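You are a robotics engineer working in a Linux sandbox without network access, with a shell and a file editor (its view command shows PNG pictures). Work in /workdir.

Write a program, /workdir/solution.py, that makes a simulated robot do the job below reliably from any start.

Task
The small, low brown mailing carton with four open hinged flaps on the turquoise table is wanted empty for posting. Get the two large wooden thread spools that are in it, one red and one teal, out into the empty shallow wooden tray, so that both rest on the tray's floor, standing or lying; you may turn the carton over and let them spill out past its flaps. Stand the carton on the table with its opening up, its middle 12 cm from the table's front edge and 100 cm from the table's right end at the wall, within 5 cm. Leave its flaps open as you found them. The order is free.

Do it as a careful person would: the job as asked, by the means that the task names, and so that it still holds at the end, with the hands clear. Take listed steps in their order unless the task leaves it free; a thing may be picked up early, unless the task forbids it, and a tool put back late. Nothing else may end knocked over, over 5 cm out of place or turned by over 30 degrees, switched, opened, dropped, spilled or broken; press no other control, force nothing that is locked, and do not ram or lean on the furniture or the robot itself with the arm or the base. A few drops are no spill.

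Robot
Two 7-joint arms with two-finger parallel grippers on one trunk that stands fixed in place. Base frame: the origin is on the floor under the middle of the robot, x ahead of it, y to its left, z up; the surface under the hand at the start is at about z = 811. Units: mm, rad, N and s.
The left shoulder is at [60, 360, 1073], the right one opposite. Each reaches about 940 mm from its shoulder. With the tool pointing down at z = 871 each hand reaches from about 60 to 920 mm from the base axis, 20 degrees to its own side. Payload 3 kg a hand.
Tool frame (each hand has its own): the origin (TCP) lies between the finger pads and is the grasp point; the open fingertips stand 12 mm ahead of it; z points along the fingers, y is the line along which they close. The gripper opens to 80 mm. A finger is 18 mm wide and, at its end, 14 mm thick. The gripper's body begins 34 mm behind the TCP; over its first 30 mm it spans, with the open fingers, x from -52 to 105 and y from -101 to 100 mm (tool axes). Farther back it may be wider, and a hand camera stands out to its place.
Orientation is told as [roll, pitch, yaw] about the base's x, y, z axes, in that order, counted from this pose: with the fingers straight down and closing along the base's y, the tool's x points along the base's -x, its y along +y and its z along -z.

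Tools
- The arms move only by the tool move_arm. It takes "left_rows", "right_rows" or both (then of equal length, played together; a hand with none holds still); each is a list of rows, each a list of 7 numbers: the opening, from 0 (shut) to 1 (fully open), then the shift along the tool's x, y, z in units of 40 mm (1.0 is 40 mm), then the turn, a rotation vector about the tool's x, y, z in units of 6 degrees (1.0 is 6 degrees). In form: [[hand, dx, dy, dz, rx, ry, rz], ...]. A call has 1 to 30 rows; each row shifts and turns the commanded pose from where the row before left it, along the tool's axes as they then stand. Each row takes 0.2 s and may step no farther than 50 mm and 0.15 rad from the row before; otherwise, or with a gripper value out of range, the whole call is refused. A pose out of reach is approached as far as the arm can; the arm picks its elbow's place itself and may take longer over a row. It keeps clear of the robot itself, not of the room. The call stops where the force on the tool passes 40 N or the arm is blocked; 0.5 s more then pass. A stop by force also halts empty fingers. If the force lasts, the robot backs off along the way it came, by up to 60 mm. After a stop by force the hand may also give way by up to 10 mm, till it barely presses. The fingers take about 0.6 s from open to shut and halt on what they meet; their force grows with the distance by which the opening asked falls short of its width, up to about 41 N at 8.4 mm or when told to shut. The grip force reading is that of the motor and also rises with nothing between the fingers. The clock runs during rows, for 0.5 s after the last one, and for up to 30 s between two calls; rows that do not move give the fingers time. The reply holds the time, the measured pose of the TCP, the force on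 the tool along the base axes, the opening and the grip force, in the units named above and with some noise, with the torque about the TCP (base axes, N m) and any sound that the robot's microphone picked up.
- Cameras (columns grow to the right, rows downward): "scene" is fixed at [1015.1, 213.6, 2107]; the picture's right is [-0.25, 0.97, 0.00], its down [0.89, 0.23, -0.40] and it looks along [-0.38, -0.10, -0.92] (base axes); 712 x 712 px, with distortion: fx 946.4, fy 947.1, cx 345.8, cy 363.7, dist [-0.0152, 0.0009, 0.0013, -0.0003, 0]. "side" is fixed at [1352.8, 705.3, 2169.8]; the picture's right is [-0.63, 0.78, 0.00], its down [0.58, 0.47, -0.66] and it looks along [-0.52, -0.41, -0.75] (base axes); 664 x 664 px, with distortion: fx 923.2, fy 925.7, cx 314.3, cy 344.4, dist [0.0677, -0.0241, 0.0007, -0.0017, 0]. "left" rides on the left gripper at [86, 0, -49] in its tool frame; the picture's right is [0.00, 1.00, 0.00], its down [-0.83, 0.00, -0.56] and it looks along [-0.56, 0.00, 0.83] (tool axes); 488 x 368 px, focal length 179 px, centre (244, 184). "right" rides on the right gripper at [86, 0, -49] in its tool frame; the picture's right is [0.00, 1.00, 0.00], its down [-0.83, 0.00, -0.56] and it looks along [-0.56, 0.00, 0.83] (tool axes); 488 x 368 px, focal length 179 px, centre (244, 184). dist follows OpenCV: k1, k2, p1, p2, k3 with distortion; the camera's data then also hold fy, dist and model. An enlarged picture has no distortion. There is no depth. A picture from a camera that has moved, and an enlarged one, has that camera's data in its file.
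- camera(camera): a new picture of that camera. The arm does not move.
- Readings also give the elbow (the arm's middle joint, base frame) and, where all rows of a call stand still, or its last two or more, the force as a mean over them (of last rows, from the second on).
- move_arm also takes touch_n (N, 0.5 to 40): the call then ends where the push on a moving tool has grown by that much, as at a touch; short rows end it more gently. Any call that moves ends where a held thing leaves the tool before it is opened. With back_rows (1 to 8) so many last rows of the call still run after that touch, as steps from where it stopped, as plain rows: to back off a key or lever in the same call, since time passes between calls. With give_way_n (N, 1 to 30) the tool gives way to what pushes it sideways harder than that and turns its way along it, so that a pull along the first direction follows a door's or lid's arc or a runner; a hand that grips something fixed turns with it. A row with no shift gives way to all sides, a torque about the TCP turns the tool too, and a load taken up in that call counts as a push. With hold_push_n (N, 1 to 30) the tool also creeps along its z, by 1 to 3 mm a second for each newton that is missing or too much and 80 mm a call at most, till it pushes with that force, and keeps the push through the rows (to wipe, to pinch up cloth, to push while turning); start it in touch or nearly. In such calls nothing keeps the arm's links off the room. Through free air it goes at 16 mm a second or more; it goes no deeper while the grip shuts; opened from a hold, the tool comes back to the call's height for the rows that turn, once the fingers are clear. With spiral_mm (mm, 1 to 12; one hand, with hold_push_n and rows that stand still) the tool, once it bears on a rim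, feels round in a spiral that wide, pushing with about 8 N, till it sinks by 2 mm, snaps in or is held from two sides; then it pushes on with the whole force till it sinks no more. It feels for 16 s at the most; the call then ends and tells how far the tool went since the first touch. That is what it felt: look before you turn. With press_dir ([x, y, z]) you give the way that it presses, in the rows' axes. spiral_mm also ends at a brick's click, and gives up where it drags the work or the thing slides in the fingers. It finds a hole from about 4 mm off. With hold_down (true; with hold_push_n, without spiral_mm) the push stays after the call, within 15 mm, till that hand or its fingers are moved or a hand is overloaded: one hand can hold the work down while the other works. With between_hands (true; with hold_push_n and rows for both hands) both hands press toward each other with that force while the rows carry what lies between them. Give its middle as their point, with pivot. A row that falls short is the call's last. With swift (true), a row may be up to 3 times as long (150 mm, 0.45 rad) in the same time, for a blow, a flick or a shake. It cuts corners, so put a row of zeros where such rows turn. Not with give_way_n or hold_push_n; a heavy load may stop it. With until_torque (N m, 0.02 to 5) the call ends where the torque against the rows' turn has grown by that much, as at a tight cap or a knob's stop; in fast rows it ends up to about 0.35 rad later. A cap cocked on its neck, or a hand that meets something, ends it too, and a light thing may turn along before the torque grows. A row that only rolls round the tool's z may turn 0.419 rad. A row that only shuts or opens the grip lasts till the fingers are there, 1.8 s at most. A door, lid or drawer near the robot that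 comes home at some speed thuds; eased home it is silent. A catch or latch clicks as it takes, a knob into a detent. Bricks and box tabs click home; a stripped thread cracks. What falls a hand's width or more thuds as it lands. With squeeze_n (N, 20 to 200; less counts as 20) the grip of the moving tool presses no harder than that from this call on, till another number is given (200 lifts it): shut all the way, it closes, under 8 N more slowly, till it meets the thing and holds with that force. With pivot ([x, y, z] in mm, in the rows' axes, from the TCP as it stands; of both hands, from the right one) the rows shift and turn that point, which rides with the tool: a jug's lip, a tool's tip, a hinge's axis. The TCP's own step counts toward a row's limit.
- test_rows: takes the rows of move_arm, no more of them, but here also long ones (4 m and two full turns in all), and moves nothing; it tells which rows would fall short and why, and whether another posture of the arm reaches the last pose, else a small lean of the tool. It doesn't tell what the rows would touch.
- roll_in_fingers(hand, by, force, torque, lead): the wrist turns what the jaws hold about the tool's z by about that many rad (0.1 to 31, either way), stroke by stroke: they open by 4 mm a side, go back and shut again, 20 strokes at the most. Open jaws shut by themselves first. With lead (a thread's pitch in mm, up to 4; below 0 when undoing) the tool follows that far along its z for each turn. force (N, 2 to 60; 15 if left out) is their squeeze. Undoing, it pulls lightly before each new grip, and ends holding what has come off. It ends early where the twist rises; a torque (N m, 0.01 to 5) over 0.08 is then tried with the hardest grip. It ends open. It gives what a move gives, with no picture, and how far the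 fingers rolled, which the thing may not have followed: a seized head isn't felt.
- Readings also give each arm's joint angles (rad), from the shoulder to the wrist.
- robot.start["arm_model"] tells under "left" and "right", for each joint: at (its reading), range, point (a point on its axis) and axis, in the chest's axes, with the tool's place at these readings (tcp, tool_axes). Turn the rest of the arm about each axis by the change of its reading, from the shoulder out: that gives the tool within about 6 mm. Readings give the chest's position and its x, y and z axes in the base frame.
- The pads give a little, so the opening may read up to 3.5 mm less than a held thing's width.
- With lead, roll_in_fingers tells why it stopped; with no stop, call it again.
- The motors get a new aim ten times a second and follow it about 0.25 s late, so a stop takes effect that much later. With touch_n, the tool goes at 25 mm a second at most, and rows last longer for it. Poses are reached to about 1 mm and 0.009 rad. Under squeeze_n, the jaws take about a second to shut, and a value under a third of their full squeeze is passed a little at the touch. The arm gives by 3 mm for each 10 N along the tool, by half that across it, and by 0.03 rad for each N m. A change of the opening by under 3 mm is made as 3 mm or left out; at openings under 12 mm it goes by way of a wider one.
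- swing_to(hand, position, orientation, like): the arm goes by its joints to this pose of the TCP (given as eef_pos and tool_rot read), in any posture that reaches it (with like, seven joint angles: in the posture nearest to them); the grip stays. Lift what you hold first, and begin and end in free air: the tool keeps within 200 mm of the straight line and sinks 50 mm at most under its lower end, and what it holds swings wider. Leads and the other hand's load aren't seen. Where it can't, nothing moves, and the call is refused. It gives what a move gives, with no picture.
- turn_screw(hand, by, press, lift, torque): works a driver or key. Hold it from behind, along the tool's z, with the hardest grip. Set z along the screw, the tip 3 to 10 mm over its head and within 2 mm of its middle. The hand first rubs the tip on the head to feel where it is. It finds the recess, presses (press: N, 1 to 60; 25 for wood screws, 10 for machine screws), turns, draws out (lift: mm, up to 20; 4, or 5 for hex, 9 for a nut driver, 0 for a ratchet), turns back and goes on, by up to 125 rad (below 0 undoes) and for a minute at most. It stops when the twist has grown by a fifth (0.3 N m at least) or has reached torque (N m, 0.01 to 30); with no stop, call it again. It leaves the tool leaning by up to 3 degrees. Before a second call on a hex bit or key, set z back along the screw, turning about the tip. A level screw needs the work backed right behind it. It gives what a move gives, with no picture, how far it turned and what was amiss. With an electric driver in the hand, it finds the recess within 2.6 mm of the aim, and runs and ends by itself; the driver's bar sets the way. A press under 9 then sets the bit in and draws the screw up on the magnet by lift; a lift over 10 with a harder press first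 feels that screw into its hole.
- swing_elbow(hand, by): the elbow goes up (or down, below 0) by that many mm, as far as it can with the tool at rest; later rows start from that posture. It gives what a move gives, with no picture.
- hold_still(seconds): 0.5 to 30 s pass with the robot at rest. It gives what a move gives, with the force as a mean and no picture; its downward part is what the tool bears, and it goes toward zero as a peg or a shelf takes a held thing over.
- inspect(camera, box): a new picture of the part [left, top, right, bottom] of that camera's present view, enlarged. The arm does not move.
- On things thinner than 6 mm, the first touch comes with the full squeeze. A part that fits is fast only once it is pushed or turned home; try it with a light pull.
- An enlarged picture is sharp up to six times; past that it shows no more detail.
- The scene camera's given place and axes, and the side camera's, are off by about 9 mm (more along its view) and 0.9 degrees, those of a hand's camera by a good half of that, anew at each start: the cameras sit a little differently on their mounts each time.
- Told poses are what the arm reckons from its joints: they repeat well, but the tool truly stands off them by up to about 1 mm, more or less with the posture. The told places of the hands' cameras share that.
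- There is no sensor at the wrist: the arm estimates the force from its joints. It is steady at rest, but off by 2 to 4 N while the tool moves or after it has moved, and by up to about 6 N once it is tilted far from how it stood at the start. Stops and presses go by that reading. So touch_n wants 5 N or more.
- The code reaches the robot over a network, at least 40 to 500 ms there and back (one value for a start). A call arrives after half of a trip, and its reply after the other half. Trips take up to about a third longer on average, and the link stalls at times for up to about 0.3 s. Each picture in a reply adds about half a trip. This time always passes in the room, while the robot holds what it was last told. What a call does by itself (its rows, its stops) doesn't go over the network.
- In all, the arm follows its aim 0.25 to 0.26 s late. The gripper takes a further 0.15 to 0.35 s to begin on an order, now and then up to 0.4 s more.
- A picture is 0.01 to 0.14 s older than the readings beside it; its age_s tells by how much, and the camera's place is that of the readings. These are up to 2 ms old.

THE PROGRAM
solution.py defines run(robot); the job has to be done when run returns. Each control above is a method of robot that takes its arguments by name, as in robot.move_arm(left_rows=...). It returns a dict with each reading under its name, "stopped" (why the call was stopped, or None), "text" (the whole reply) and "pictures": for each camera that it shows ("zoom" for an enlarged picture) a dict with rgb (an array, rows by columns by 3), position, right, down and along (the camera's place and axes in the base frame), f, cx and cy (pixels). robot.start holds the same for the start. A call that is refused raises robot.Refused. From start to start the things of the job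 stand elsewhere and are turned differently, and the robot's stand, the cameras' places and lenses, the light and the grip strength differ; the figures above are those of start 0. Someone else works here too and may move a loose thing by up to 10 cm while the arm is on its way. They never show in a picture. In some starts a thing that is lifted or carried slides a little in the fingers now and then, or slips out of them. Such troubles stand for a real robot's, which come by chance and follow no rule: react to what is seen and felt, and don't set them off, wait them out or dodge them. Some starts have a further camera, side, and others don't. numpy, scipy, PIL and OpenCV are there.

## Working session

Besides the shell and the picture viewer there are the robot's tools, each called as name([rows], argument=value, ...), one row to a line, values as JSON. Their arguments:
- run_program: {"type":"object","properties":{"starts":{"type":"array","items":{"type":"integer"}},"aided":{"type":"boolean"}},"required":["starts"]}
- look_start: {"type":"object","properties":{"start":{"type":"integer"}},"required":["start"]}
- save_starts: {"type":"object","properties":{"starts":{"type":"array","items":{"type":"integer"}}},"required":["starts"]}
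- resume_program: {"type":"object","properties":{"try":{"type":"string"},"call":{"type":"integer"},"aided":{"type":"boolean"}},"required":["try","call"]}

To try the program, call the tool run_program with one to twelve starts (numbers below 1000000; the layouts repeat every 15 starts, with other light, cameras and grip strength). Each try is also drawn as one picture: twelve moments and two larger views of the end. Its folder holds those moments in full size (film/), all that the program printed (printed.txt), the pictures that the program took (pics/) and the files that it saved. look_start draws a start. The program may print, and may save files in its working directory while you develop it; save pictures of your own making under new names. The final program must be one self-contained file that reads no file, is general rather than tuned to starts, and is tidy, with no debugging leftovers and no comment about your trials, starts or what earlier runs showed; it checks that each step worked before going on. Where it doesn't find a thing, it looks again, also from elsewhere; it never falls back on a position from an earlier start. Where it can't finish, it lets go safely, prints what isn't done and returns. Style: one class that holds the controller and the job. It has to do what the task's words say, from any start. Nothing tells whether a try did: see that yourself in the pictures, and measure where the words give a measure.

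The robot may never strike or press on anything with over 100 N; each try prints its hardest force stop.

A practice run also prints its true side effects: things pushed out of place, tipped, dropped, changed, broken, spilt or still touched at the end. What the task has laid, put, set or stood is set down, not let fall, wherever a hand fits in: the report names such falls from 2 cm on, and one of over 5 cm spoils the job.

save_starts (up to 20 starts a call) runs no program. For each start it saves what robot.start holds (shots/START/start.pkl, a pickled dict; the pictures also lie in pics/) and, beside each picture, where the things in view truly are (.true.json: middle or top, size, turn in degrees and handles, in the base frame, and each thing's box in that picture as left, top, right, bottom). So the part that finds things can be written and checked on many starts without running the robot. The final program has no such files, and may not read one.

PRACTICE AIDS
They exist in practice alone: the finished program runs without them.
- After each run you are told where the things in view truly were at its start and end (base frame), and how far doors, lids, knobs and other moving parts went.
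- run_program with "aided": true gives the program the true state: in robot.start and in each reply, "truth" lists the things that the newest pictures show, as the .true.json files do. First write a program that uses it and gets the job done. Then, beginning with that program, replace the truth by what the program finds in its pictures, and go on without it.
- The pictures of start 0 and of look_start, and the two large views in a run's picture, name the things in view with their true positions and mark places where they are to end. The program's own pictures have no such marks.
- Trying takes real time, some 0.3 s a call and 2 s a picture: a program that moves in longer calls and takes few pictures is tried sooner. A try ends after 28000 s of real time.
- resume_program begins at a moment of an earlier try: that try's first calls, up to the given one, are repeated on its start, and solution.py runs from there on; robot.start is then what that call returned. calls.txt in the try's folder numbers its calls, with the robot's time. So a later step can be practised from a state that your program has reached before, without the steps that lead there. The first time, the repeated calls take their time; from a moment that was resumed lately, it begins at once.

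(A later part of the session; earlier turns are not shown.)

run_program(starts=[2,3,4,6,7,8,9,10], aided=true)

```text
start 2: the program ran to its end; ended at 98 s after 56 calls; force stops 0; side effects: none; picture: runs/006_start2/film.png
truly, at the start (base frame, mm): large wooden thread spool middle [668.0, 136.0, 843.0], turned -90.0 degrees; wool tray top [665.0, -220.0, 816.0], turned -90.0 degrees; large wooden thread spool middle [612.0, 136.0, 843.0], turned -90.0 degrees; mailing carton middle [640.0, 136.0, 859.0], turned -90.0 degrees; turquoise table top top [890.0, -50.0, 811.0], turned -90.0 degrees; mailing carton left flap middle [640.0, 270.0, 943.0], turned to 110.0 degrees (shut 0.0, open 170.0); mailing carton right flap middle [640.0, 1.0, 943.0], turned to 110.0 degrees (shut 0.0, open 170.0); wool tray middle [665.0, -220.0, 836.0], turned -90.0 degrees; white carton front flap middle [875.0, -296.0, 1042.0], turned to 62.0 degrees (shut 0.0, open 170.0); mailing carton front flap middle [514.0, 136.0, 919.0], turned to 165.2 degrees (shut 0.0, open 170.0); cream sewing machine start button middle [845.0, 432.0, 1011.0], slid to -0.0 (shut 0.0, open 4.0); mailing carton back flap middle [740.0, 136.0, 948.0], turned to 110.0 degrees (shut 0.0, open 170.0); cream sewing machine pattern dial middle [829.0, 192.0, 991.0], turned to 0.0 degrees (shut 0.0, open 90.0); small plastic thread spool middle [890.0, 275.0, 1072.0], turned -11.0 degrees; cream sewing machine foot lifter middle [848.0, 465.0, 986.0], turned to 0.0 degrees (shut 0.0, open 55.0); white carton left flap middle [965.0, -207.0, 984.0], turned to -0.0 degrees (shut 0.0, open 170.0)
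truly, at the end (base frame, mm): large wooden thread spool middle [696.0, -250.0, 844.0], turned -90.0 degrees; wool tray top [665.0, -220.0, 816.0], turned -90.0 degrees; large wooden thread spool middle [636.0, -252.0, 844.0], turned -90.0 degrees; mailing carton middle [659.0, 250.0, 859.0], turned -90.0 degrees; turquoise table top top [890.0, -50.0, 811.0], turned -90.0 degrees; mailing carton right flap middle [660.0, 116.0, 943.0], turned to 109.8 degrees (shut 0.0, open 170.0); cream sewing machine pattern dial middle [829.0, 192.0, 991.0], turned to 0.0 degrees (shut 0.0, open 90.0); mailing carton back flap middle [759.0, 250.0, 948.0], turned to 110.0 degrees (shut 0.0, open 170.0); cream sewing machine handwheel middle [890.0, 130.0, 991.0], turned to 0.0 degrees (shut 0.0, open 360.0); cream sewing machine stitch length dial middle [829.0, 192.0, 916.0], turned to 90.0 degrees (shut 0.0, open 180.0); mailing carton front flap middle [533.0, 249.0, 919.0], turned to 165.3 degrees (shut 0.0, open 170.0); cream sewing machine power switch middle [801.0, 165.0, 837.0], turned to -0.0 degrees (shut 0.0, open 40.0); small plastic thread spool middle [890.0, 275.0, 1072.0], turned -11.0 degrees; quilt block middle [850.0, 40.0, 813.0], turned -90.0 degrees; mailing carton left flap middle [659.0, 384.0, 943.0], turned to 110.0 degrees (shut 0.0, open 170.0); cream sewing machine middle [890.0, 310.0, 935.0], turned -90.0 degrees
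truly, parts that move: mailing carton left flap turns from 0 (shut) to 170 (open) degrees: 110 at the start, 110 to 110 on the way, 110 at the end; mailing carton right flap turns from 0 (shut) to 170 (open) degrees: 110 at the start, 109.8 to 110 on the way, 109.8 at the end; white carton front flap turns from 0 (shut) to 170 (open) degrees: 62 at the start, 62 to 62 on the way, 62 at the end; mailing carton front flap turns from 0 (shut) to 170 (open) degrees: 165.2 at the start, 165.2 to 165.3 on the way, 165.3 at the end; cream sewing machine start button slides from 0 (shut) to 4 (open) mm: -0 at the start, -0 to -0 on the way, -0 at the end; mailing carton back flap turns from 0 (shut) to 170 (open) degrees: 110 at the start, 110 to 110 on the way, 110 at the end; cream sewing machine pattern dial turns from 0 (shut) to 90 (open) degrees: 0 at the start, 0 to 0 on the way, 0 at the end; cream sewing machine foot lifter turns from 0 (shut) to 55 (open) degrees: 0 at the start, 0 to 0 on the way, 0 at the end

start 3: the program ran to its end; ended at 79 s after 56 calls; force stops 0; side effects: none; picture: runs/006_start3/film.png
truly, at the start (base frame, mm): large wooden thread spool middle [578.0, 123.0, 843.0], turned -92.0 degrees; wool tray top [565.0, -220.0, 816.0], turned -90.0 degrees; large wooden thread spool middle [522.0, 125.0, 843.0], turned -92.0 degrees; mailing carton middle [550.0, 124.0, 859.0], turned -92.0 degrees; turquoise table top top [790.0, -50.0, 811.0], turned -90.0 degrees; mailing carton left flap middle [555.0, 258.0, 943.0], turned to 110.0 degrees (shut 0.0, open 170.0); white carton front flap middle [775.0, -296.0, 1042.0], turned to 62.0 degrees (shut 0.0, open 170.0); mailing carton right flap middle [545.0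, -10.0, 943.0], turned to 110.0 degrees (shut 0.0, open 170.0); cream sewing machine start button middle [745.0, 432.0, 1011.0], slid to -0.0 (shut 0.0, open 4.0); small plastic thread spool middle [790.0, 275.0, 1072.0], turned -11.0 degrees; cream sewing machine pattern dial middle [729.0, 192.0, 991.0], turned to 0.0 degrees (shut 0.0, open 90.0); wool tray middle [565.0, -220.0, 836.0], turned -90.0 degrees; cream sewing machine foot lifter middle [748.0, 465.0, 986.0], turned to 0.0 degrees (shut 0.0, open 55.0); mailing carton front flap middle [424.0, 129.0, 919.0], turned to 165.2 degrees (shut 0.0, open 170.0); white carton left flap middle [865.0, -207.0, 984.0], turned to -0.0 degrees (shut 0.0, open 170.0); mailing carton back flap middle [650.0, 120.0, 948.0], turned to 110.0 degrees (shut 0.0, open 170.0)
truly, at the end (base frame, mm): large wooden thread spool middle [597.0, -249.0, 844.0], turned -92.0 degrees; wool tray top [565.0, -220.0, 816.0], turned -90.0 degrees; large wooden thread spool middle [536.0, -250.0, 844.0], turned -92.0 degrees; mailing carton middle [559.0, 250.0, 859.0], turned -92.0 degrees; turquoise table top top [790.0, -50.0, 811.0], turned -90.0 degrees; mailing carton right flap middle [555.0, 116.0, 943.0], turned to 109.7 degrees (shut 0.0, open 170.0); cream sewing machine pattern dial middle [729.0, 192.0, 991.0], turned to 0.0 degrees (shut 0.0, open 90.0); mailing carton back flap middle [659.0, 247.0, 948.0], turned to 110.0 degrees (shut 0.0, open 170.0); cream sewing machine handwheel middle [790.0, 130.0, 991.0], turned to 0.0 degrees (shut 0.0, open 360.0); cream sewing machine stitch length dial middle [729.0, 192.0, 916.0], turned to 90.0 degrees (shut 0.0, open 180.0); mailing carton front flap middle [433.0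, 254.0, 919.0], turned to 165.3 degrees (shut 0.0, open 170.0); cream sewing machine power switch middle [701.0, 165.0, 837.0], turned to -0.0 degrees (shut 0.0, open 40.0); mailing carton left flap middle [563.0, 384.0, 943.0], turned to 110.0 degrees (shut 0.0, open 170.0); small plastic thread spool middle [790.0, 275.0, 1072.0], turned -11.0 degrees; quilt block middle [750.0, 40.0, 813.0], turned -90.0 degrees; cream sewing machine middle [790.0, 310.0, 935.0], turned -90.0 degrees
truly, parts that move: mailing carton left flap turns from 0 (shut) to 170 (open) degrees: 110 at the start, 110 to 110 on the way, 110 at the end; white carton front flap turns from 0 (shut) to 170 (open) degrees: 62 at the start, 62 to 62 on the way, 62 at the end; mailing carton right flap turns from 0 (shut) to 170 (open) degrees: 110 at the start, 109.7 to 110 on the way, 109.7 at the end; cream sewing machine start button slides from 0 (shut) to 4 (open) mm: -0 at the start, -0 to -0 on the way, -0 at the end; cream sewing machine pattern dial turns from 0 (shut) to 90 (open) degrees: 0 at the start, 0 to 0 on the way, 0 at the end; cream sewing machine foot lifter turns from 0 (shut) to 55 (open) degrees: 0 at the start, 0 to 0 on the way, 0 at the end; mailing carton front flap turns from 0 (shut) to 170 (open) degrees: 165.2 at the start, 165.2 to 165.3 on the way, 165.3 at the end; white carton left flap turns from 0 (shut) to 170 (open) degrees: -0 at the start, -0 to -0 on the way, -0 at the end

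start 4: the program ran to its end; ended at 84 s after 51 calls; force stops 1, the hardest at 40 N; side effects: none; picture: runs/006_start4/film.png
truly, at the start (base frame, mm): large wooden thread spool middle [688.0, 160.0, 843.0], turned -90.0 degrees; wool tray top [665.0, -170.0, 816.0], turned -90.0 degrees; large wooden thread spool middle [632.0, 160.0, 843.0], turned -90.0 degrees; mailing carton middle [660.0, 160.0, 859.0], turned -90.0 degrees; turquoise table top top [890.0, 0.0, 811.0], turned -90.0 degrees; mailing carton front flap middle [534.0, 160.0, 919.0], turned to 165.2 degrees (shut 0.0, open 170.0); mailing carton left flap middle [660.0, 294.0, 943.0], turned to 110.0 degrees (shut 0.0, open 170.0); mailing carton right flap middle [660.0, 25.0, 943.0], turned to 110.0 degrees (shut 0.0, open 170.0); white carton front flap middle [875.0, -246.0, 1042.0], turned to 62.0 degrees (shut 0.0, open 170.0); mailing carton back flap middle [760.0, 160.0, 948.0], turned to 110.0 degrees (shut 0.0, open 170.0); wool tray middle [665.0, -170.0, 836.0], turned -90.0 degrees; cream sewing machine pattern dial middle [829.0, 242.0, 991.0], turned to 0.0 degrees (shut 0.0, open 90.0); white carton left flap middle [965.0, -157.0, 984.0], turned to -0.0 degrees (shut 0.0, open 170.0); cream sewing machine stitch length dial middle [829.0, 242.0, 916.0], turned to 90.0 degrees (shut 0.0, open 180.0); cream sewing machine power switch middle [801.0, 215.0, 837.0], turned to -0.0 degrees (shut 0.0, open 40.0); quilt block middle [848.0, -32.0, 813.0], turned -86.0 degrees
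truly, at the end (base frame, mm): large wooden thread spool middle [606.0, -131.0, 844.0], turned -91.0 degrees; wool tray top [665.0, -170.0, 816.0], turned -90.0 degrees; large wooden thread spool middle [607.0, -57.0, 844.0], turned -91.0 degrees; mailing carton middle [664.0, 220.0, 859.0], turned -91.0 degrees; turquoise table top top [890.0, 0.0, 811.0], turned -90.0 degrees; mailing carton right flap middle [661.0, 59.0, 911.0], turned to 170.0 degrees (shut 0.0, open 170.0); mailing carton back flap middle [763.0, 219.0, 948.0], turned to 110.0 degrees (shut 0.0, open 170.0); mailing carton front flap middle [538.0, 222.0, 919.0], turned to 165.4 degrees (shut 0.0, open 170.0); cream sewing machine pattern dial middle [829.0, 242.0, 991.0], turned to 0.0 degrees (shut 0.0, open 90.0); cream sewing machine handwheel middle [890.0, 180.0, 991.0], turned to 0.0 degrees (shut 0.0, open 360.0); cream sewing machine stitch length dial middle [829.0, 242.0, 916.0], turned to 90.0 degrees (shut 0.0, open 180.0); mailing carton left flap middle [666.0, 354.0, 943.0], turned to 109.5 degrees (shut 0.0, open 170.0); cream sewing machine power switch middle [801.0, 215.0, 837.0], turned to -0.0 degrees (shut 0.0, open 40.0); small plastic thread spool middle [890.0, 325.0, 1072.0], turned -11.0 degrees; quilt block middle [850.0, 90.0, 813.0], turned -90.0 degrees; cream sewing machine middle [890.0, 360.0, 935.0], turned -90.0 degrees
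truly, parts that move: mailing carton front flap turns from 0 (shut) to 170 (open) degrees: 165.2 at the start, 165.2 to 165.4 on the way, 165.4 at the end; mailing carton left flap turns from 0 (shut) to 170 (open) degrees: 110 at the start, 109.5 to 110 on the way, 109.5 at the end; mailing carton right flap turns from 0 (shut) to 170 (open) degrees: 110 at the start, 110 to 170 on the way, 170 at the end; white carton front flap turns from 0 (shut) to 170 (open) degrees: 62 at the start, 62 to 62 on the way, 62 at the end; mailing carton back flap turns from 0 (shut) to 170 (open) degrees: 110 at the start, 110 to 110 on the way, 110 at the end; cream sewing machine pattern dial turns from 0 (shut) to 90 (open) degrees: 0 at the start, 0 to 0 on the way, 0 at the end; white carton left flap turns from 0 (shut) to 170 (open) degrees: -0 at the start, -0 to -0 on the way, -0 at the end; cream sewing machine stitch length dial turns from 0 (shut) to 180 (open) degrees: 90 at the start, 90 to 90 on the way, 90 at the end

start 6: the program ran to its end; ended at 124 s after 79 calls; force stops 1, the hardest at 58 N; side effects: none; picture: runs/006_start6/film.png
truly, at the start (base frame, mm): large wooden thread spool middle [638.0, 110.0, 843.0], turned -90.0 degrees; wool tray top [615.0, -220.0, 816.0], turned -90.0 degrees; large wooden thread spool middle [582.0, 110.0, 843.0], turned -90.0 degrees; mailing carton middle [610.0, 110.0, 859.0], turned -90.0 degrees; turquoise table top top [840.0, -50.0, 811.0], turned -90.0 degrees; white carton front flap middle [825.0, -296.0, 1042.0], turned to 62.0 degrees (shut 0.0, open 170.0); mailing carton left flap middle [610.0, 244.0, 943.0], turned to 110.0 degrees (shut 0.0, open 170.0); mailing carton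 front flap middle [484.0, 110.0, 919.0], turned to 165.2 degrees (shut 0.0, open 170.0); mailing carton right flap middle [610.0, -25.0, 943.0], turned to 110.0 degrees (shut 0.0, open 170.0); wool tray middle [615.0, -220.0, 836.0], turned -90.0 degrees; mailing carton back flap middle [710.0, 110.0, 948.0], turned to 110.0 degrees (shut 0.0, open 170.0); white carton left flap middle [915.0, -207.0, 984.0], turned to -0.0 degrees (shut 0.0, open 170.0); cream sewing machine pattern dial middle [779.0, 192.0, 991.0], turned to 0.0 degrees (shut 0.0, open 90.0); small plastic thread spool middle [840.0, 275.0, 1072.0], turned -11.0 degrees; cream sewing machine stitch length dial middle [779.0, 192.0, 916.0], turned to 90.0 degrees (shut 0.0, open 180.0); cream sewing machine start button middle [795.0, 432.0, 1011.0], slid to -0.0 (shut 0.0, open 4.0)
truly, at the end (base frame, mm): large wooden thread spool middle [652.0, -249.0, 900.0], turned -110.0 degrees; wool tray top [615.0, -220.0, 816.0], turned -90.0 degrees; large wooden thread spool middle [646.0, -250.0, 844.0], turned -108.0 degrees; mailing carton middle [611.0, 251.0, 859.0], turned -90.0 degrees; turquoise table top top [840.0, -50.0, 811.0], turned -90.0 degrees; mailing carton right flap middle [610.0, 116.0, 943.0], turned to 109.9 degrees (shut 0.0, open 170.0); cream sewing machine pattern dial middle [779.0, 192.0, 991.0], turned to 0.0 degrees (shut 0.0, open 90.0); mailing carton back flap middle [710.0, 250.0, 948.0], turned to 110.0 degrees (shut 0.0, open 170.0); cream sewing machine handwheel middle [840.0, 130.0, 991.0], turned to 0.0 degrees (shut 0.0, open 360.0); cream sewing machine stitch length dial middle [779.0, 192.0, 916.0], turned to 90.0 degrees (shut 0.0, open 180.0); mailing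 carton front flap middle [485.0, 251.0, 919.0], turned to 165.3 degrees (shut 0.0, open 170.0); cream sewing machine power switch middle [751.0, 165.0, 837.0], turned to -0.0 degrees (shut 0.0, open 40.0); small plastic thread spool middle [840.0, 275.0, 1072.0], turned -11.0 degrees; quilt block middle [800.0, 40.0, 813.0], turned -90.0 degrees; mailing carton left flap middle [611.0, 385.0, 943.0], turned to 110.0 degrees (shut 0.0, open 170.0); cream sewing machine middle [840.0, 310.0, 935.0], turned -90.0 degrees
truly, parts that move: white carton front flap turns from 0 (shut) to 170 (open) degrees: 62 at the start, 62 to 62 on the way, 62 at the end; mailing carton left flap turns from 0 (shut) to 170 (open) degrees: 110 at the start, 110 to 110 on the way, 110 at the end; mailing carton front flap turns from 0 (shut) to 170 (open) degrees: 165.2 at the start, 165.2 to 165.3 on the way, 165.3 at the end; mailing carton right flap turns from 0 (shut) to 170 (open) degrees: 110 at the start, 109.6 to 110.1 on the way, 109.9 at the end; mailing carton back flap turns from 0 (shut) to 170 (open) degrees: 110 at the start, 110 to 110 on the way, 110 at the end; white carton left flap turns from 0 (shut) to 170 (open) degrees: -0 at the start, -0 to -0 on the way, -0 at the end; cream sewing machine pattern dial turns from 0 (shut) to 90 (open) degrees: 0 at the start, 0 to 0 on the way, 0 at the end; cream sewing machine stitch length dial turns from 0 (shut) to 180 (open) degrees: 90 at the start, 90 to 90 on the way, 90 at the end

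start 7: the program ran to its end; ended at 127 s after 80 calls; force stops 0; side effects: none; picture: runs/006_start7/film.png
truly, at the start (base frame, mm): large wooden thread spool middle [688.0, 110.0, 843.0], turned -90.0 degrees; wool tray top [665.0, -220.0, 816.0], turned -90.0 degrees; large wooden thread spool middle [632.0, 110.0, 843.0], turned -90.0 degrees; mailing carton middle [660.0, 110.0, 859.0], turned -90.0 degrees; turquoise table top top [890.0, -50.0, 811.0], turned -90.0 degrees; mailing carton right flap middle [660.0, -25.0, 943.0], turned to 110.0 degrees (shut 0.0, open 170.0); mailing carton left flap middle [660.0, 244.0, 943.0], turned to 110.0 degrees (shut 0.0, open 170.0); mailing carton front flap middle [534.0, 110.0, 919.0], turned to 165.2 degrees (shut 0.0, open 170.0); white carton front flap middle [875.0, -296.0, 1042.0], turned to 62.0 degrees (shut 0.0, open 170.0); wool tray middle [665.0, -220.0, 836.0], turned -90.0 degrees; mailing carton back flap middle [760.0, 110.0, 948.0], turned to 110.0 degrees (shut 0.0, open 170.0); white carton left flap middle [965.0, -207.0, 984.0], turned to -0.0 degrees (shut 0.0, open 170.0); cream sewing machine pattern dial middle [829.0, 192.0, 991.0], turned to 0.0 degrees (shut 0.0, open 90.0); small plastic thread spool middle [890.0, 275.0, 1072.0], turned -11.0 degrees; cream sewing machine start button middle [845.0, 432.0, 1011.0], slid to -0.0 (shut 0.0, open 4.0); cream sewing machine stitch length dial middle [829.0, 192.0, 916.0], turned to 90.0 degrees (shut 0.0, open 180.0)
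truly, at the end (base frame, mm): large wooden thread spool middle [696.0, -178.0, 844.0], turned -121.0 degrees; wool tray top [665.0, -220.0, 816.0], turned -90.0 degrees; large wooden thread spool middle [695.0, -250.0, 844.0], turned -90.0 degrees; mailing carton middle [660.0, 251.0, 859.0], turned -90.0 degrees; turquoise table top top [890.0, -50.0, 811.0], turned -90.0 degrees; mailing carton right flap middle [660.0, 116.0, 943.0], turned to 110.0 degrees (shut 0.0, open 170.0); cream sewing machine pattern dial middle [829.0, 192.0, 991.0], turned to 0.0 degrees (shut 0.0, open 90.0); mailing carton back flap middle [760.0, 250.0, 948.0], turned to 110.0 degrees (shut 0.0, open 170.0); cream sewing machine handwheel middle [890.0, 130.0, 991.0], turned to 0.0 degrees (shut 0.0, open 360.0); cream sewing machine stitch length dial middle [829.0, 192.0, 916.0], turned to 90.0 degrees (shut 0.0, open 180.0); mailing carton front flap middle [534.0, 251.0, 919.0], turned to 165.3 degrees (shut 0.0, open 170.0); cream sewing machine power switch middle [801.0, 165.0, 837.0], turned to -0.0 degrees (shut 0.0, open 40.0); small plastic thread spool middle [890.0, 275.0, 1072.0], turned -11.0 degrees; quilt block middle [850.0, 40.0, 813.0], turned -90.0 degrees; mailing carton left flap middle [660.0, 385.0, 943.0], turned to 110.0 degrees (shut 0.0, open 170.0); cream sewing machine middle [890.0, 310.0, 935.0], turned -90.0 degrees
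truly, parts that move: mailing carton right flap turns from 0 (shut) to 170 (open) degrees: 110 at the start, 109.8 to 110.1 on the way, 110 at the end; mailing carton left flap turns from 0 (shut) to 170 (open) degrees: 110 at the start, 110 to 110 on the way, 110 at the end; mailing carton front flap turns from 0 (shut) to 170 (open) degrees: 165.2 at the start, 165.2 to 165.3 on the way, 165.3 at the end; white carton front flap turns from 0 (shut) to 170 (open) degrees: 62 at the start, 62 to 62 on the way, 62 at the end; mailing carton back flap turns from 0 (shut) to 170 (open) degrees: 110 at the start, 110 to 110 on the way, 110 at the end; white carton left flap turns from 0 (shut) to 170 (open) degrees: -0 at the start, -0 to -0 on the way, -0 at the end; cream sewing machine pattern dial turns from 0 (shut) to 90 (open) degrees: 0 at the start, 0 to 0 on the way, 0 at the end; cream sewing machine start button slides from 0 (shut) to 4 (open) mm: -0 at the start, -0 to -0 on the way, -0 at the end

start 8: the program ran to its end; ended at 60 s after 40 calls; force stops 0; side effects: none; picture: runs/006_start8/film.png
truly, at the start (base frame, mm): large wooden thread spool middle [688.0, 60.0, 843.0], turned -90.0 degrees; wool tray top [665.0, -270.0, 816.0], turned -90.0 degrees; large wooden thread spool middle [632.0, 60.0, 843.0], turned -90.0 degrees; mailing carton middle [660.0, 60.0, 859.0], turned -90.0 degrees; turquoise table top top [890.0, -100.0, 811.0], turned -90.0 degrees; mailing carton left flap middle [660.0, 194.0, 943.0], turned to 110.0 degrees (shut 0.0, open 170.0); mailing carton right flap middle [660.0, -75.0, 943.0], turned to 110.0 degrees (shut 0.0, open 170.0); white carton front flap middle [875.0, -346.0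, 1042.0], turned to 62.0 degrees (shut 0.0, open 170.0); mailing carton front flap middle [534.0, 60.0, 919.0], turned to 165.2 degrees (shut 0.0, open 170.0); wool tray middle [665.0, -270.0, 836.0], turned -90.0 degrees; cream sewing machine pattern dial middle [829.0, 142.0, 991.0], turned to 0.0 degrees (shut 0.0, open 90.0); mailing carton back flap middle [760.0, 60.0, 948.0], turned to 110.0 degrees (shut 0.0, open 170.0); white carton left flap middle [965.0, -257.0, 984.0], turned to -0.0 degrees (shut 0.0, open 170.0); small plastic thread spool middle [890.0, 225.0, 1072.0], turned -11.0 degrees; cream sewing machine start button middle [845.0, 382.0, 1011.0], slid to -0.0 (shut 0.0, open 4.0); cream sewing machine stitch length dial middle [829.0, 142.0, 916.0], turned to 90.0 degrees (shut 0.0, open 180.0)
truly, at the end (base frame, mm): large wooden thread spool middle [697.0, -300.0, 844.0], turned -90.0 degrees; wool tray top [665.0, -270.0, 816.0], turned -90.0 degrees; large wooden thread spool middle [644.0, 277.0, 843.0], turned -99.0 degrees; mailing carton middle [660.0, 200.0, 859.0], turned -90.0 degrees; turquoise table top top [890.0, -100.0, 811.0], turned -90.0 degrees; mailing carton right flap middle [659.0, 66.0, 943.0], turned to 110.1 degrees (shut 0.0, open 170.0); cream sewing machine pattern dial middle [829.0, 142.0, 991.0], turned to 0.0 degrees (shut 0.0, open 90.0); mailing carton back flap middle [759.0, 200.0, 948.0], turned to 110.0 degrees (shut 0.0, open 170.0); cream sewing machine handwheel middle [890.0, 80.0, 991.0], turned to 0.0 degrees (shut 0.0, open 360.0); cream sewing machine stitch length dial middle [829.0, 142.0, 916.0], turned to 90.0 degrees (shut 0.0, open 180.0); mailing carton front flap middle [534.0,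 200.0, 919.0], turned to 165.3 degrees (shut 0.0, open 170.0); cream sewing machine power switch middle [801.0, 115.0, 837.0], turned to -0.0 degrees (shut 0.0, open 40.0); small plastic thread spool middle [890.0, 225.0, 1072.0], turned -11.0 degrees; quilt block middle [850.0, -10.0, 813.0], turned -90.0 degrees; mailing carton left flap middle [660.0, 334.0, 943.0], turned to 110.0 degrees (shut 0.0, open 170.0); cream sewing machine middle [890.0, 260.0, 935.0], turned -90.0 degrees
truly, parts that move: mailing carton left flap turns from 0 (shut) to 170 (open) degrees: 110 at the start, 110 to 110 on the way, 110 at the end; mailing carton right flap turns from 0 (shut) to 170 (open) degrees: 110 at the start, 109.7 to 110.2 on the way, 110.1 at the end; white carton front flap turns from 0 (shut) to 170 (open) degrees: 62 at the start, 62 to 62 on the way, 62 at the end; mailing carton front flap turns from 0 (shut) to 170 (open) degrees: 165.2 at the start, 165.2 to 165.3 on the way, 165.3 at the end; cream sewing machine pattern dial turns from 0 (shut) to 90 (open) degrees: 0 at the start, 0 to 0 on the way, 0 at the end; mailing carton back flap turns from 0 (shut) to 170 (open) degrees: 110 at the start, 110 to 110 on the way, 110 at the end; white carton left flap turns from 0 (shut) to 170 (open) degrees: -0 at the start, -0 to -0 on the way, -0 at the end; cream sewing machine start button slides from 0 (shut) to 4 (open) mm: -0 at the start, -0 to -0 on the way, -0 at the end

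start 9: the program ran to its end; ended at 88 s after 55 calls; force stops 0; side effects: none; picture: runs/006_start9/film.png
truly, at the start (base frame, mm): large wooden thread spool middle [638.0, 110.0, 843.0], turned -90.0 degrees; wool tray top [615.0, -220.0, 816.0], turned -90.0 degrees; large wooden thread spool middle [582.0, 110.0, 843.0], turned -90.0 degrees; mailing carton middle [610.0, 110.0, 859.0], turned -90.0 degrees; turquoise table top top [840.0, -50.0, 811.0], turned -90.0 degrees; white carton front flap middle [825.0, -296.0, 1042.0], turned to 62.0 degrees (shut 0.0, open 170.0); mailing carton left flap middle [610.0, 244.0, 943.0], turned to 110.0 degrees (shut 0.0, open 170.0); mailing carton right flap middle [610.0, -25.0, 943.0], turned to 110.0 degrees (shut 0.0, open 170.0); cream sewing machine start button middle [795.0, 432.0, 1011.0], slid to -0.0 (shut 0.0, open 4.0); wool tray middle [615.0, -220.0, 836.0], turned -90.0 degrees; white carton left flap middle [915.0, -207.0, 984.0], turned to -0.0 degrees (shut 0.0, open 170.0); small plastic thread spool middle [840.0, 275.0, 1072.0], turned -11.0 degrees; cream sewing machine foot lifter middle [798.0, 465.0, 986.0], turned to 0.0 degrees (shut 0.0, open 55.0); mailing carton front flap middle [484.0, 110.0, 919.0], turned to 165.2 degrees (shut 0.0, open 170.0); cream sewing machine pattern dial middle [779.0, 192.0, 991.0], turned to 0.0 degrees (shut 0.0, open 90.0); mailing carton back flap middle [710.0, 110.0, 948.0], turned to 110.0 degrees (shut 0.0, open 170.0)
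truly, at the end (base frame, mm): large wooden thread spool middle [647.0, -250.0, 844.0], turned -90.0 degrees; wool tray top [615.0, -220.0, 816.0], turned -90.0 degrees; large wooden thread spool middle [585.0, -250.0, 844.0], turned -90.0 degrees; mailing carton middle [613.0, 250.0, 859.0], turned -90.0 degrees; turquoise table top top [840.0, -50.0, 811.0], turned -90.0 degrees; mailing carton right flap middle [612.0, 116.0, 943.0], turned to 110.0 degrees (shut 0.0, open 170.0); cream sewing machine pattern dial middle [779.0, 192.0, 991.0], turned to 0.0 degrees (shut 0.0, open 90.0); mailing carton back flap middle [712.0, 250.0, 948.0], turned to 110.3 degrees (shut 0.0, open 170.0); cream sewing machine handwheel middle [840.0, 130.0, 991.0], turned to 0.0 degrees (shut 0.0, open 360.0); cream sewing machine stitch length dial middle [779.0, 192.0, 916.0], turned to 90.0 degrees (shut 0.0, open 180.0); mailing carton front flap middle [487.0, 251.0, 919.0], turned to 165.3 degrees (shut 0.0, open 170.0); cream sewing machine power switch middle [751.0, 165.0, 837.0], turned to -0.0 degrees (shut 0.0, open 40.0); small plastic thread spool middle [840.0, 275.0, 1072.0], turned -11.0 degrees; quilt block middle [800.0, 40.0, 813.0], turned -90.0 degrees; mailing carton left flap middle [613.0, 385.0, 943.0], turned to 110.0 degrees (shut 0.0, open 170.0); cream sewing machine middle [840.0, 310.0, 935.0], turned -90.0 degrees
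truly, parts that move: white carton front flap turns from 0 (shut) to 170 (open) degrees: 62 at the start, 62 to 62 on the way, 62 at the end; mailing carton left flap turns from 0 (shut) to 170 (open) degrees: 110 at the start, 110 to 110 on the way, 110 at the end; mailing carton right flap turns from 0 (shut) to 170 (open) degrees: 110 at the start, 109.7 to 110.4 on the way, 110 at the end; cream sewing machine start button slides from 0 (shut) to 4 (open) mm: -0 at the start, -0 to -0 on the way, -0 at the end; white carton left flap turns from 0 (shut) to 170 (open) degrees: -0 at the start, -0 to -0 on the way, -0 at the end; cream sewing machine foot lifter turns from 0 (shut) to 55 (open) degrees: 0 at the start, 0 to 0 on the way, 0 at the end; mailing carton front flap turns from 0 (shut) to 170 (open) degrees: 165.2 at the start, 165.2 to 165.3 on the way, 165.3 at the end; cream sewing machine pattern dial turns from 0 (shut) to 90 (open) degrees: 0 at the start, 0 to 0 on the way, 0 at the end

start 10: the program ran to its end; ended at 90 s after 57 calls; force stops 0; side effects: none; picture: runs/006_start10/film.png
truly, at the start (base frame, mm): large wooden thread spool middle [688.0, 110.0, 843.0], turned -90.0 degrees; wool tray top [665.0, -220.0, 816.0], turned -90.0 degrees; large wooden thread spool middle [632.0, 110.0, 843.0], turned -90.0 degrees; mailing carton middle [660.0, 110.0, 859.0], turned -90.0 degrees; turquoise table top top [890.0, -50.0, 811.0], turned -90.0 degrees; mailing carton left flap middle [660.0, 244.0, 943.0], turned to 110.0 degrees (shut 0.0, open 170.0); mailing carton right flap middle [660.0, -25.0, 943.0], turned to 110.0 degrees (shut 0.0, open 170.0); mailing carton front flap middle [534.0,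 110.0, 919.0], turned to 165.2 degrees (shut 0.0, open 170.0); cream sewing machine pattern dial middle [829.0, 192.0, 991.0], turned to 0.0 degrees (shut 0.0, open 90.0); mailing carton back flap middle [760.0, 110.0, 948.0], turned to 110.0 degrees (shut 0.0, open 170.0); small plastic thread spool middle [890.0, 275.0, 1072.0], turned -11.0 degrees; white carton front flap middle [875.0, -296.0, 1042.0], turned to 62.0 degrees (shut 0.0, open 170.0); wool tray middle [665.0, -220.0, 836.0], turned -90.0 degrees; cream sewing machine start button middle [845.0, 432.0, 1011.0], slid to -0.0 (shut 0.0, open 4.0); cream sewing machine foot lifter middle [848.0, 465.0, 986.0], turned to 0.0 degrees (shut 0.0, open 55.0); cream sewing machine handwheel middle [890.0, 130.0, 991.0], turned to 0.0 degrees (shut 0.0, open 360.0)
truly, at the end (base frame, mm): large wooden thread spool middle [697.0, -250.0, 844.0], turned -90.0 degrees; wool tray top [665.0, -220.0, 816.0], turned -90.0 degrees; large wooden thread spool middle [635.0, -250.0, 844.0], turned -90.0 degrees; mailing carton middle [662.0, 250.0, 859.0], turned -90.0 degrees; turquoise table top top [890.0, -50.0, 811.0], turned -90.0 degrees; mailing carton right flap middle [662.0, 115.0, 943.0], turned to 110.2 degrees (shut 0.0, open 170.0); cream sewing machine pattern dial middle [829.0, 192.0, 991.0], turned to 0.0 degrees (shut 0.0, open 90.0); mailing carton back flap middle [762.0, 249.0, 948.0], turned to 110.2 degrees (shut 0.0, open 170.0); cream sewing machine handwheel middle [890.0, 130.0, 991.0], turned to 0.0 degrees (shut 0.0, open 360.0); mailing carton front flap middle [537.0, 251.0, 919.0], turned to 165.3 degrees (shut 0.0, open 170.0); cream sewing machine power switch middle [801.0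, 165.0, 837.0], turned to -0.0 degrees (shut 0.0, open 40.0); small plastic thread spool middle [890.0, 275.0, 1072.0], turned -11.0 degrees; quilt block middle [850.0, 40.0, 813.0], turned -90.0 degrees; mailing carton left flap middle [663.0, 384.0, 943.0], turned to 110.0 degrees (shut 0.0, open 170.0); cream sewing machine middle [890.0, 310.0, 935.0], turned -90.0 degrees; quilt block middle [848.0, -82.0, 813.0], turned -86.0 degrees
truly, parts that move: mailing carton left flap turns from 0 (shut) to 170 (open) degrees: 110 at the start, 110 to 110 on the way, 110 at the end; mailing carton right flap turns from 0 (shut) to 170 (open) degrees: 110 at the start, 109.8 to 110.2 on the way, 110.2 at the end; mailing carton front flap turns from 0 (shut) to 170 (open) degrees: 165.2 at the start, 165.2 to 165.3 on the way, 165.3 at the end; cream sewing machine pattern dial turns from 0 (shut) to 90 (open) degrees: 0 at the start, 0 to 0 on the way, 0 at the end; mailing carton back flap turns from 0 (shut) to 170 (open) degrees: 110 at the start, 110 to 110.2 on the way, 110.2 at the end; white carton front flap turns from 0 (shut) to 170 (open) degrees: 62 at the start, 62 to 62 on the way, 62 at the end; cream sewing machine start button slides from 0 (shut) to 4 (open) mm: -0 at the start, -0 to -0 on the way, -0 at the end; cream sewing machine foot lifter turns from 0 (shut) to 55 (open) degrees: 0 at the start, 0 to 0 on the way, 0 at the end
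```

```bash
cd /workdir; python3 dev/events.py runs/006_*
```

```text
== runs/006_start10
   grip 37.2 33.8 [632.  110.3 861.8]
   grip 37.0 33.6 [685.8 110.1 867.8]
   grip 3.4 34.3 [659.7 -32.6 965.9]
   goal [660. 250. 811.] {'spool0': [697.0, -250.0, 844.0, 0], 'spool1': [635.0, -250.0, 844.0, 0], 'carton': [662.0, 250.0, 859.0, -90.0, 0], 'tray': [665.0, -220.0, 816.0, -90.0], 'flaps': [165.3, 110.2, 110.0, 110.2]}
== runs/006_start2
   grip 37.4 31.8 [612.4 135.9 861.1]
   STOP 33.6 [ 635.2 -249.9  978.9] stopped in row 4 (right hand): the held thing left the tool; the commanded pose is now the measured one
   MOVE spool1 33.6 tcp [ 635.2 -249.9  978.9] [ 635. -251. 1034.    0.] -> [ 636. -252.  844.    0.] held
    TXT heard: thud
    TXT stopped in row 4 (right hand): the held thing left the tool; the commanded pose is now the measured one
   slide spool1 35.5 [ 636.2 -249.7  885.9] [  1.3  -1.6 -24.2] [1.]
   grip 37.1 31.8 [666.1 135.8 867.9]
   grip 3.1 32.0 [640.   -6.6 965.5]
   goal [660. 250. 811.] {'spool0': [696.0, -250.0, 844.0, 0], 'spool1': [636.0, -252.0, 844.0, 0], 'carton': [659.0, 250.0, 859.0, -90.0, 0], 'tray': [665.0, -220.0, 816.0, -90.0], 'flaps': [165.3, 110.0, 110.0, 109.8]}
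== runs/006_start3
   grip 37.0 44.7 [521.7 125.5 860.1]
   grip 36.9 45.1 [576.  123.2 867.8]
   grip 3.1 45.0 [544.8 -17.8 966. ]
   goal [560. 250. 811.] {'spool0': [597.0, -249.0, 844.0, 0], 'spool1': [536.0, -250.0, 844.0, 0], 'carton': [559.0, 250.0, 859.0, -92.0, 0], 'tray': [565.0, -220.0, 816.0, -90.0], 'flaps': [165.3, 110.0, 110.0, 109.7]}
== runs/006_start4
   grip 37.3 37.4 [631.6 160.3 860.9]
   STOP 28.8 [604.3 -82.1 943.2] stopped in row 4 (left hand): the force on the tool passed its limit at 40 N (the readings are from after the stop); the commanded pose is now the mea
   MOVE spool0 28.8 tcp [604.3 -82.1 943.2] [688. 160. 843.   0.] -> [692. 211. 843.   0.] held
   slide carton 28.8 [604.3 -82.1 943.2] [ 58. 297. -66.] [-91.   0.]
    TXT stops so far: 1, the hardest at 40 N
    TXT stopped in row 4 (left hand): the force on the tool passed its limit at 40 N (the readings are from after the stop); the commanded pose is now the measured one
   MOVE spool0 32.2 tcp [606.7 -75.5 884.6] [692. 211. 843.   0.] -> [692. 215. 843.   0.] held
   slide spool1 32.2 [606.7 -75.5 884.6] [ -58.4 -298.6   66.6] [1.]
   slide carton 32.2 [606.7 -75.5 884.6] [ 57. 296.  -8.] [-91.   0.]
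    TXT stops so far: 1, the hardest at 40 N
   MOVE spool1 32.2 tcp [606.7 -75.5 884.6] [607. -76. 867.   1.] -> [607. -75. 844.   0.] 
    TXT stops so far: 1, the hardest at 40 N
    TXT stops so far: 1, the hardest at 40 N
    TXT stops so far: 1, the hardest at 40 N
    TXT stops so far: 1, the hardest at 40 N
    TXT stops so far: 1, the hardest at 40 N
    TXT stops so far: 1, the hardest at 40 N
    TXT stops so far: 1, the hardest at 40 N
    TXT stops so far: 1, the hardest at 40 N
    TXT stops so far: 1, the hardest at 40 N
   grip 37.0 37.6 [690.3 215.3 868.5]
    TXT stops so far: 1, the hardest at 40 N
    TXT stops so far: 1, the hardest at 40 N
    TXT stops so far: 1, the hardest at 40 N
    TXT stops so far: 1, the hardest at 40 N
    TXT stops so far: 1, the hardest at 40 N
    TXT stops so far: 1, the hardest at 40 N
    TXT stops so far: 1, the hardest at 40 N
    TXT stops so far: 1, the hardest at 40 N
    TXT stops so far: 1, the hardest at 40 N
    TXT stops so far: 1, the hardest at 40 N
    TXT stops so far: 1, the hardest at 40 N
    TXT stops so far: 1, the hardest at 40 N
    TXT stops so far: 1, the hardest at 40 N
   MOVE spool1 66.2 tcp [ 604.  -130.5  869.3] [607. -75. 844.   0.] -> [607. -57. 844.   0.] 
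    TXT stops so far: 1, the hardest at 40 N
    TXT stops so far: 1, the hardest at 40 N
    TXT stops so far: 1, the hardest at 40 N
    TXT stops so far: 1, the hardest at 40 N
    TXT stops so far: 1, the hardest at 40 N
    TXT stops so far: 1, the hardest at 40 N
   grip 0.0 26.0 [661.4  76.9 965.9]
    TXT stops so far: 1, the hardest at 40 N
    TXT stops so far: 1, the hardest at 40 N
    TXT stops so far: 1, the hardest at 40 N
    TXT stops so far: 1, the hardest at 40 N
   goal [660. 300. 811.] {'spool0': [606.0, -131.0, 844.0, 0], 'spool1': [607.0, -57.0, 844.0, 0], 'carton': [664.0, 220.0, 859.0, -91.0, 0], 'tray': [665.0, -170.0, 816.0, -90.0], 'flaps': [165.4, 110.0, 109.5, 170.0]}
== runs/006_start6
   grip 37.2 41.0 [582.4 110.3 861.2]
   STOP 19.2 [581.8 110.2 908.5] stopped in row 2 (right hand): the held thing left the tool; the commanded pose is now the measured one
    TXT stopped in row 2 (right hand): the held thing left the tool; the commanded pose is now the measured one
   grip 37.2 40.9 [580.9 108.4 860.9]
   slide spool1 53.5 [581.  109.3 908.3] [  0.9  -0.9 -10.4] [0.]
   slide spool1 54.7 [580.9 108.  955.5] [ 0.1  0.3 -9.2] [0.]
   grip 37.0 40.8 [636.  109.9 867.8]
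   STOP 102.9 [ 651.5 -249.2  925.2] stopped in row 4 (right hand): the force on the tool passed its limit at 58 N (the readings are from after the stop); the commanded pose is now the me
    TXT stops so far: 1, the hardest at 58 N
    TXT stopped in row 4 (right hand): the force on the tool passed its limit at 58 N (the readings are from after the stop); the commanded pose is now the measured one
    TXT stops so far: 1, the hardest at 58 N
    TXT stops so far: 1, the hardest at 58 N
    TXT stops so far: 1, the hardest at 58 N
    TXT stops so far: 1, the hardest at 58 N
    TXT stops so far: 1, the hardest at 58 N
    TXT stops so far: 1, the hardest at 58 N
    TXT stops so far: 1, the hardest at 58 N
   grip 3.4 41.1 [610.2 -32.3 965.6]
    TXT stops so far: 1, the hardest at 58 N
    TXT stops so far: 1, the hardest at 58 N
    TXT stops so far: 1, the hardest at 58 N
    TXT stops so far: 1, the hardest at 58 N
    TXT stops so far: 1, the hardest at 58 N
    TXT stops so far: 1, the hardest at 58 N
   goal [610. 250. 811.] {'spool0': [652.0, -249.0, 900.0, 0], 'spool1': [646.0, -250.0, 844.0, 0], 'carton': [611.0, 251.0, 859.0, -90.0, 0], 'tray': [615.0, -220.0, 816.0, -90.0], 'flaps': [165.3, 110.0, 110.0, 109.9]}
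== runs/006_start7
   grip 37.3 22.2 [631.2 110.6 861. ]
   STOP 19.9 [631.6 110.7 913.2] stopped in row 1 (right hand): the held thing left the tool; the commanded pose is now the measured one
    TXT stopped in row 1 (right hand): the held thing left the tool; the commanded pose is now the measured one
   grip 37.3 22.4 [632.4 108.5 861. ]
   grip 37.0 21.5 [685.9 110.4 868.8]
   MOVE spool0 102.2 tcp [ 693.4 -177.1 1058.3] [ 694. -106. 1031.    0.] -> [ 696. -178.  857.    1.] held
   STOP 102.9 [ 693.3 -182.  1058.3] stopped in row 1 (right hand): the held thing left the tool; the commanded pose is now the measured one
   MOVE spool0 102.9 tcp [ 693.3 -182.  1058.3] [ 696. -178.  857.    1.] -> [ 696. -179.  844.    0.] held
    TXT heard: thud
    TXT stopped in row 1 (right hand): the held thing left the tool; the commanded pose is now the measured one
   grip 3.3 21.7 [660.3 -33.  966.4]
   goal [660. 250. 811.] {'spool0': [696.0, -178.0, 844.0, 0], 'spool1': [695.0, -250.0, 844.0, 0], 'carton': [660.0, 251.0, 859.0, -90.0, 0], 'tray': [665.0, -220.0, 816.0, -90.0], 'flaps': [165.3, 110.0, 110.0, 110.0]}
== runs/006_start8
   MOVE spool1 8.5 tcp [632.7  60.  925.4] [632.  60. 843.   0.] -> [634.  72. 843.   0.] 
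   MOVE spool1 8.5 tcp [632.7  60.  925.4] [634.  72. 843.   0.] -> [644. 137. 843.   0.] 
   grip 37.0 25.6 [686.5  60.4 868. ]
   grip 3.3 25.8 [659.9 -82.6 965.4]
   MOVE spool1 54.8 tcp [659.1 -35.8 965.3] [644. 137. 843.   0.] -> [645. 184. 843.   0.] held
   MOVE spool1 55.8 tcp [661.4  10.5 965.5] [645. 184. 843.   0.] -> [646. 230. 843.   0.] held
   MOVE spool1 56.9 tcp [659.6  57.4 965.5] [646. 230. 843.   0.] -> [644. 277. 843.   0.] held
   goal [660. 200. 811.] {'spool0': [697.0, -300.0, 844.0, 0], 'spool1': [644.0, 277.0, 843.0, 0], 'carton': [660.0, 200.0, 859.0, -90.0, 0], 'tray': [665.0, -270.0, 816.0, -90.0], 'flaps': [165.3, 110.0, 110.0, 110.1]}
== runs/006_start9
   grip 37.3 33.1 [582.2 110.5 860.2]
   grip 37.0 32.7 [636.1 109.6 868.3]
   grip 3.3 33.0 [610.2 -32.1 966.3]
   goal [610. 250. 811.] {'spool0': [647.0, -250.0, 844.0, 0], 'spool1': [585.0, -250.0, 844.0, 0], 'carton': [613.0, 250.0, 859.0, -90.0, 0], 'tray': [615.0, -220.0, 816.0, -90.0], 'flaps': [165.3, 110.3, 110.0, 110.0]}
```

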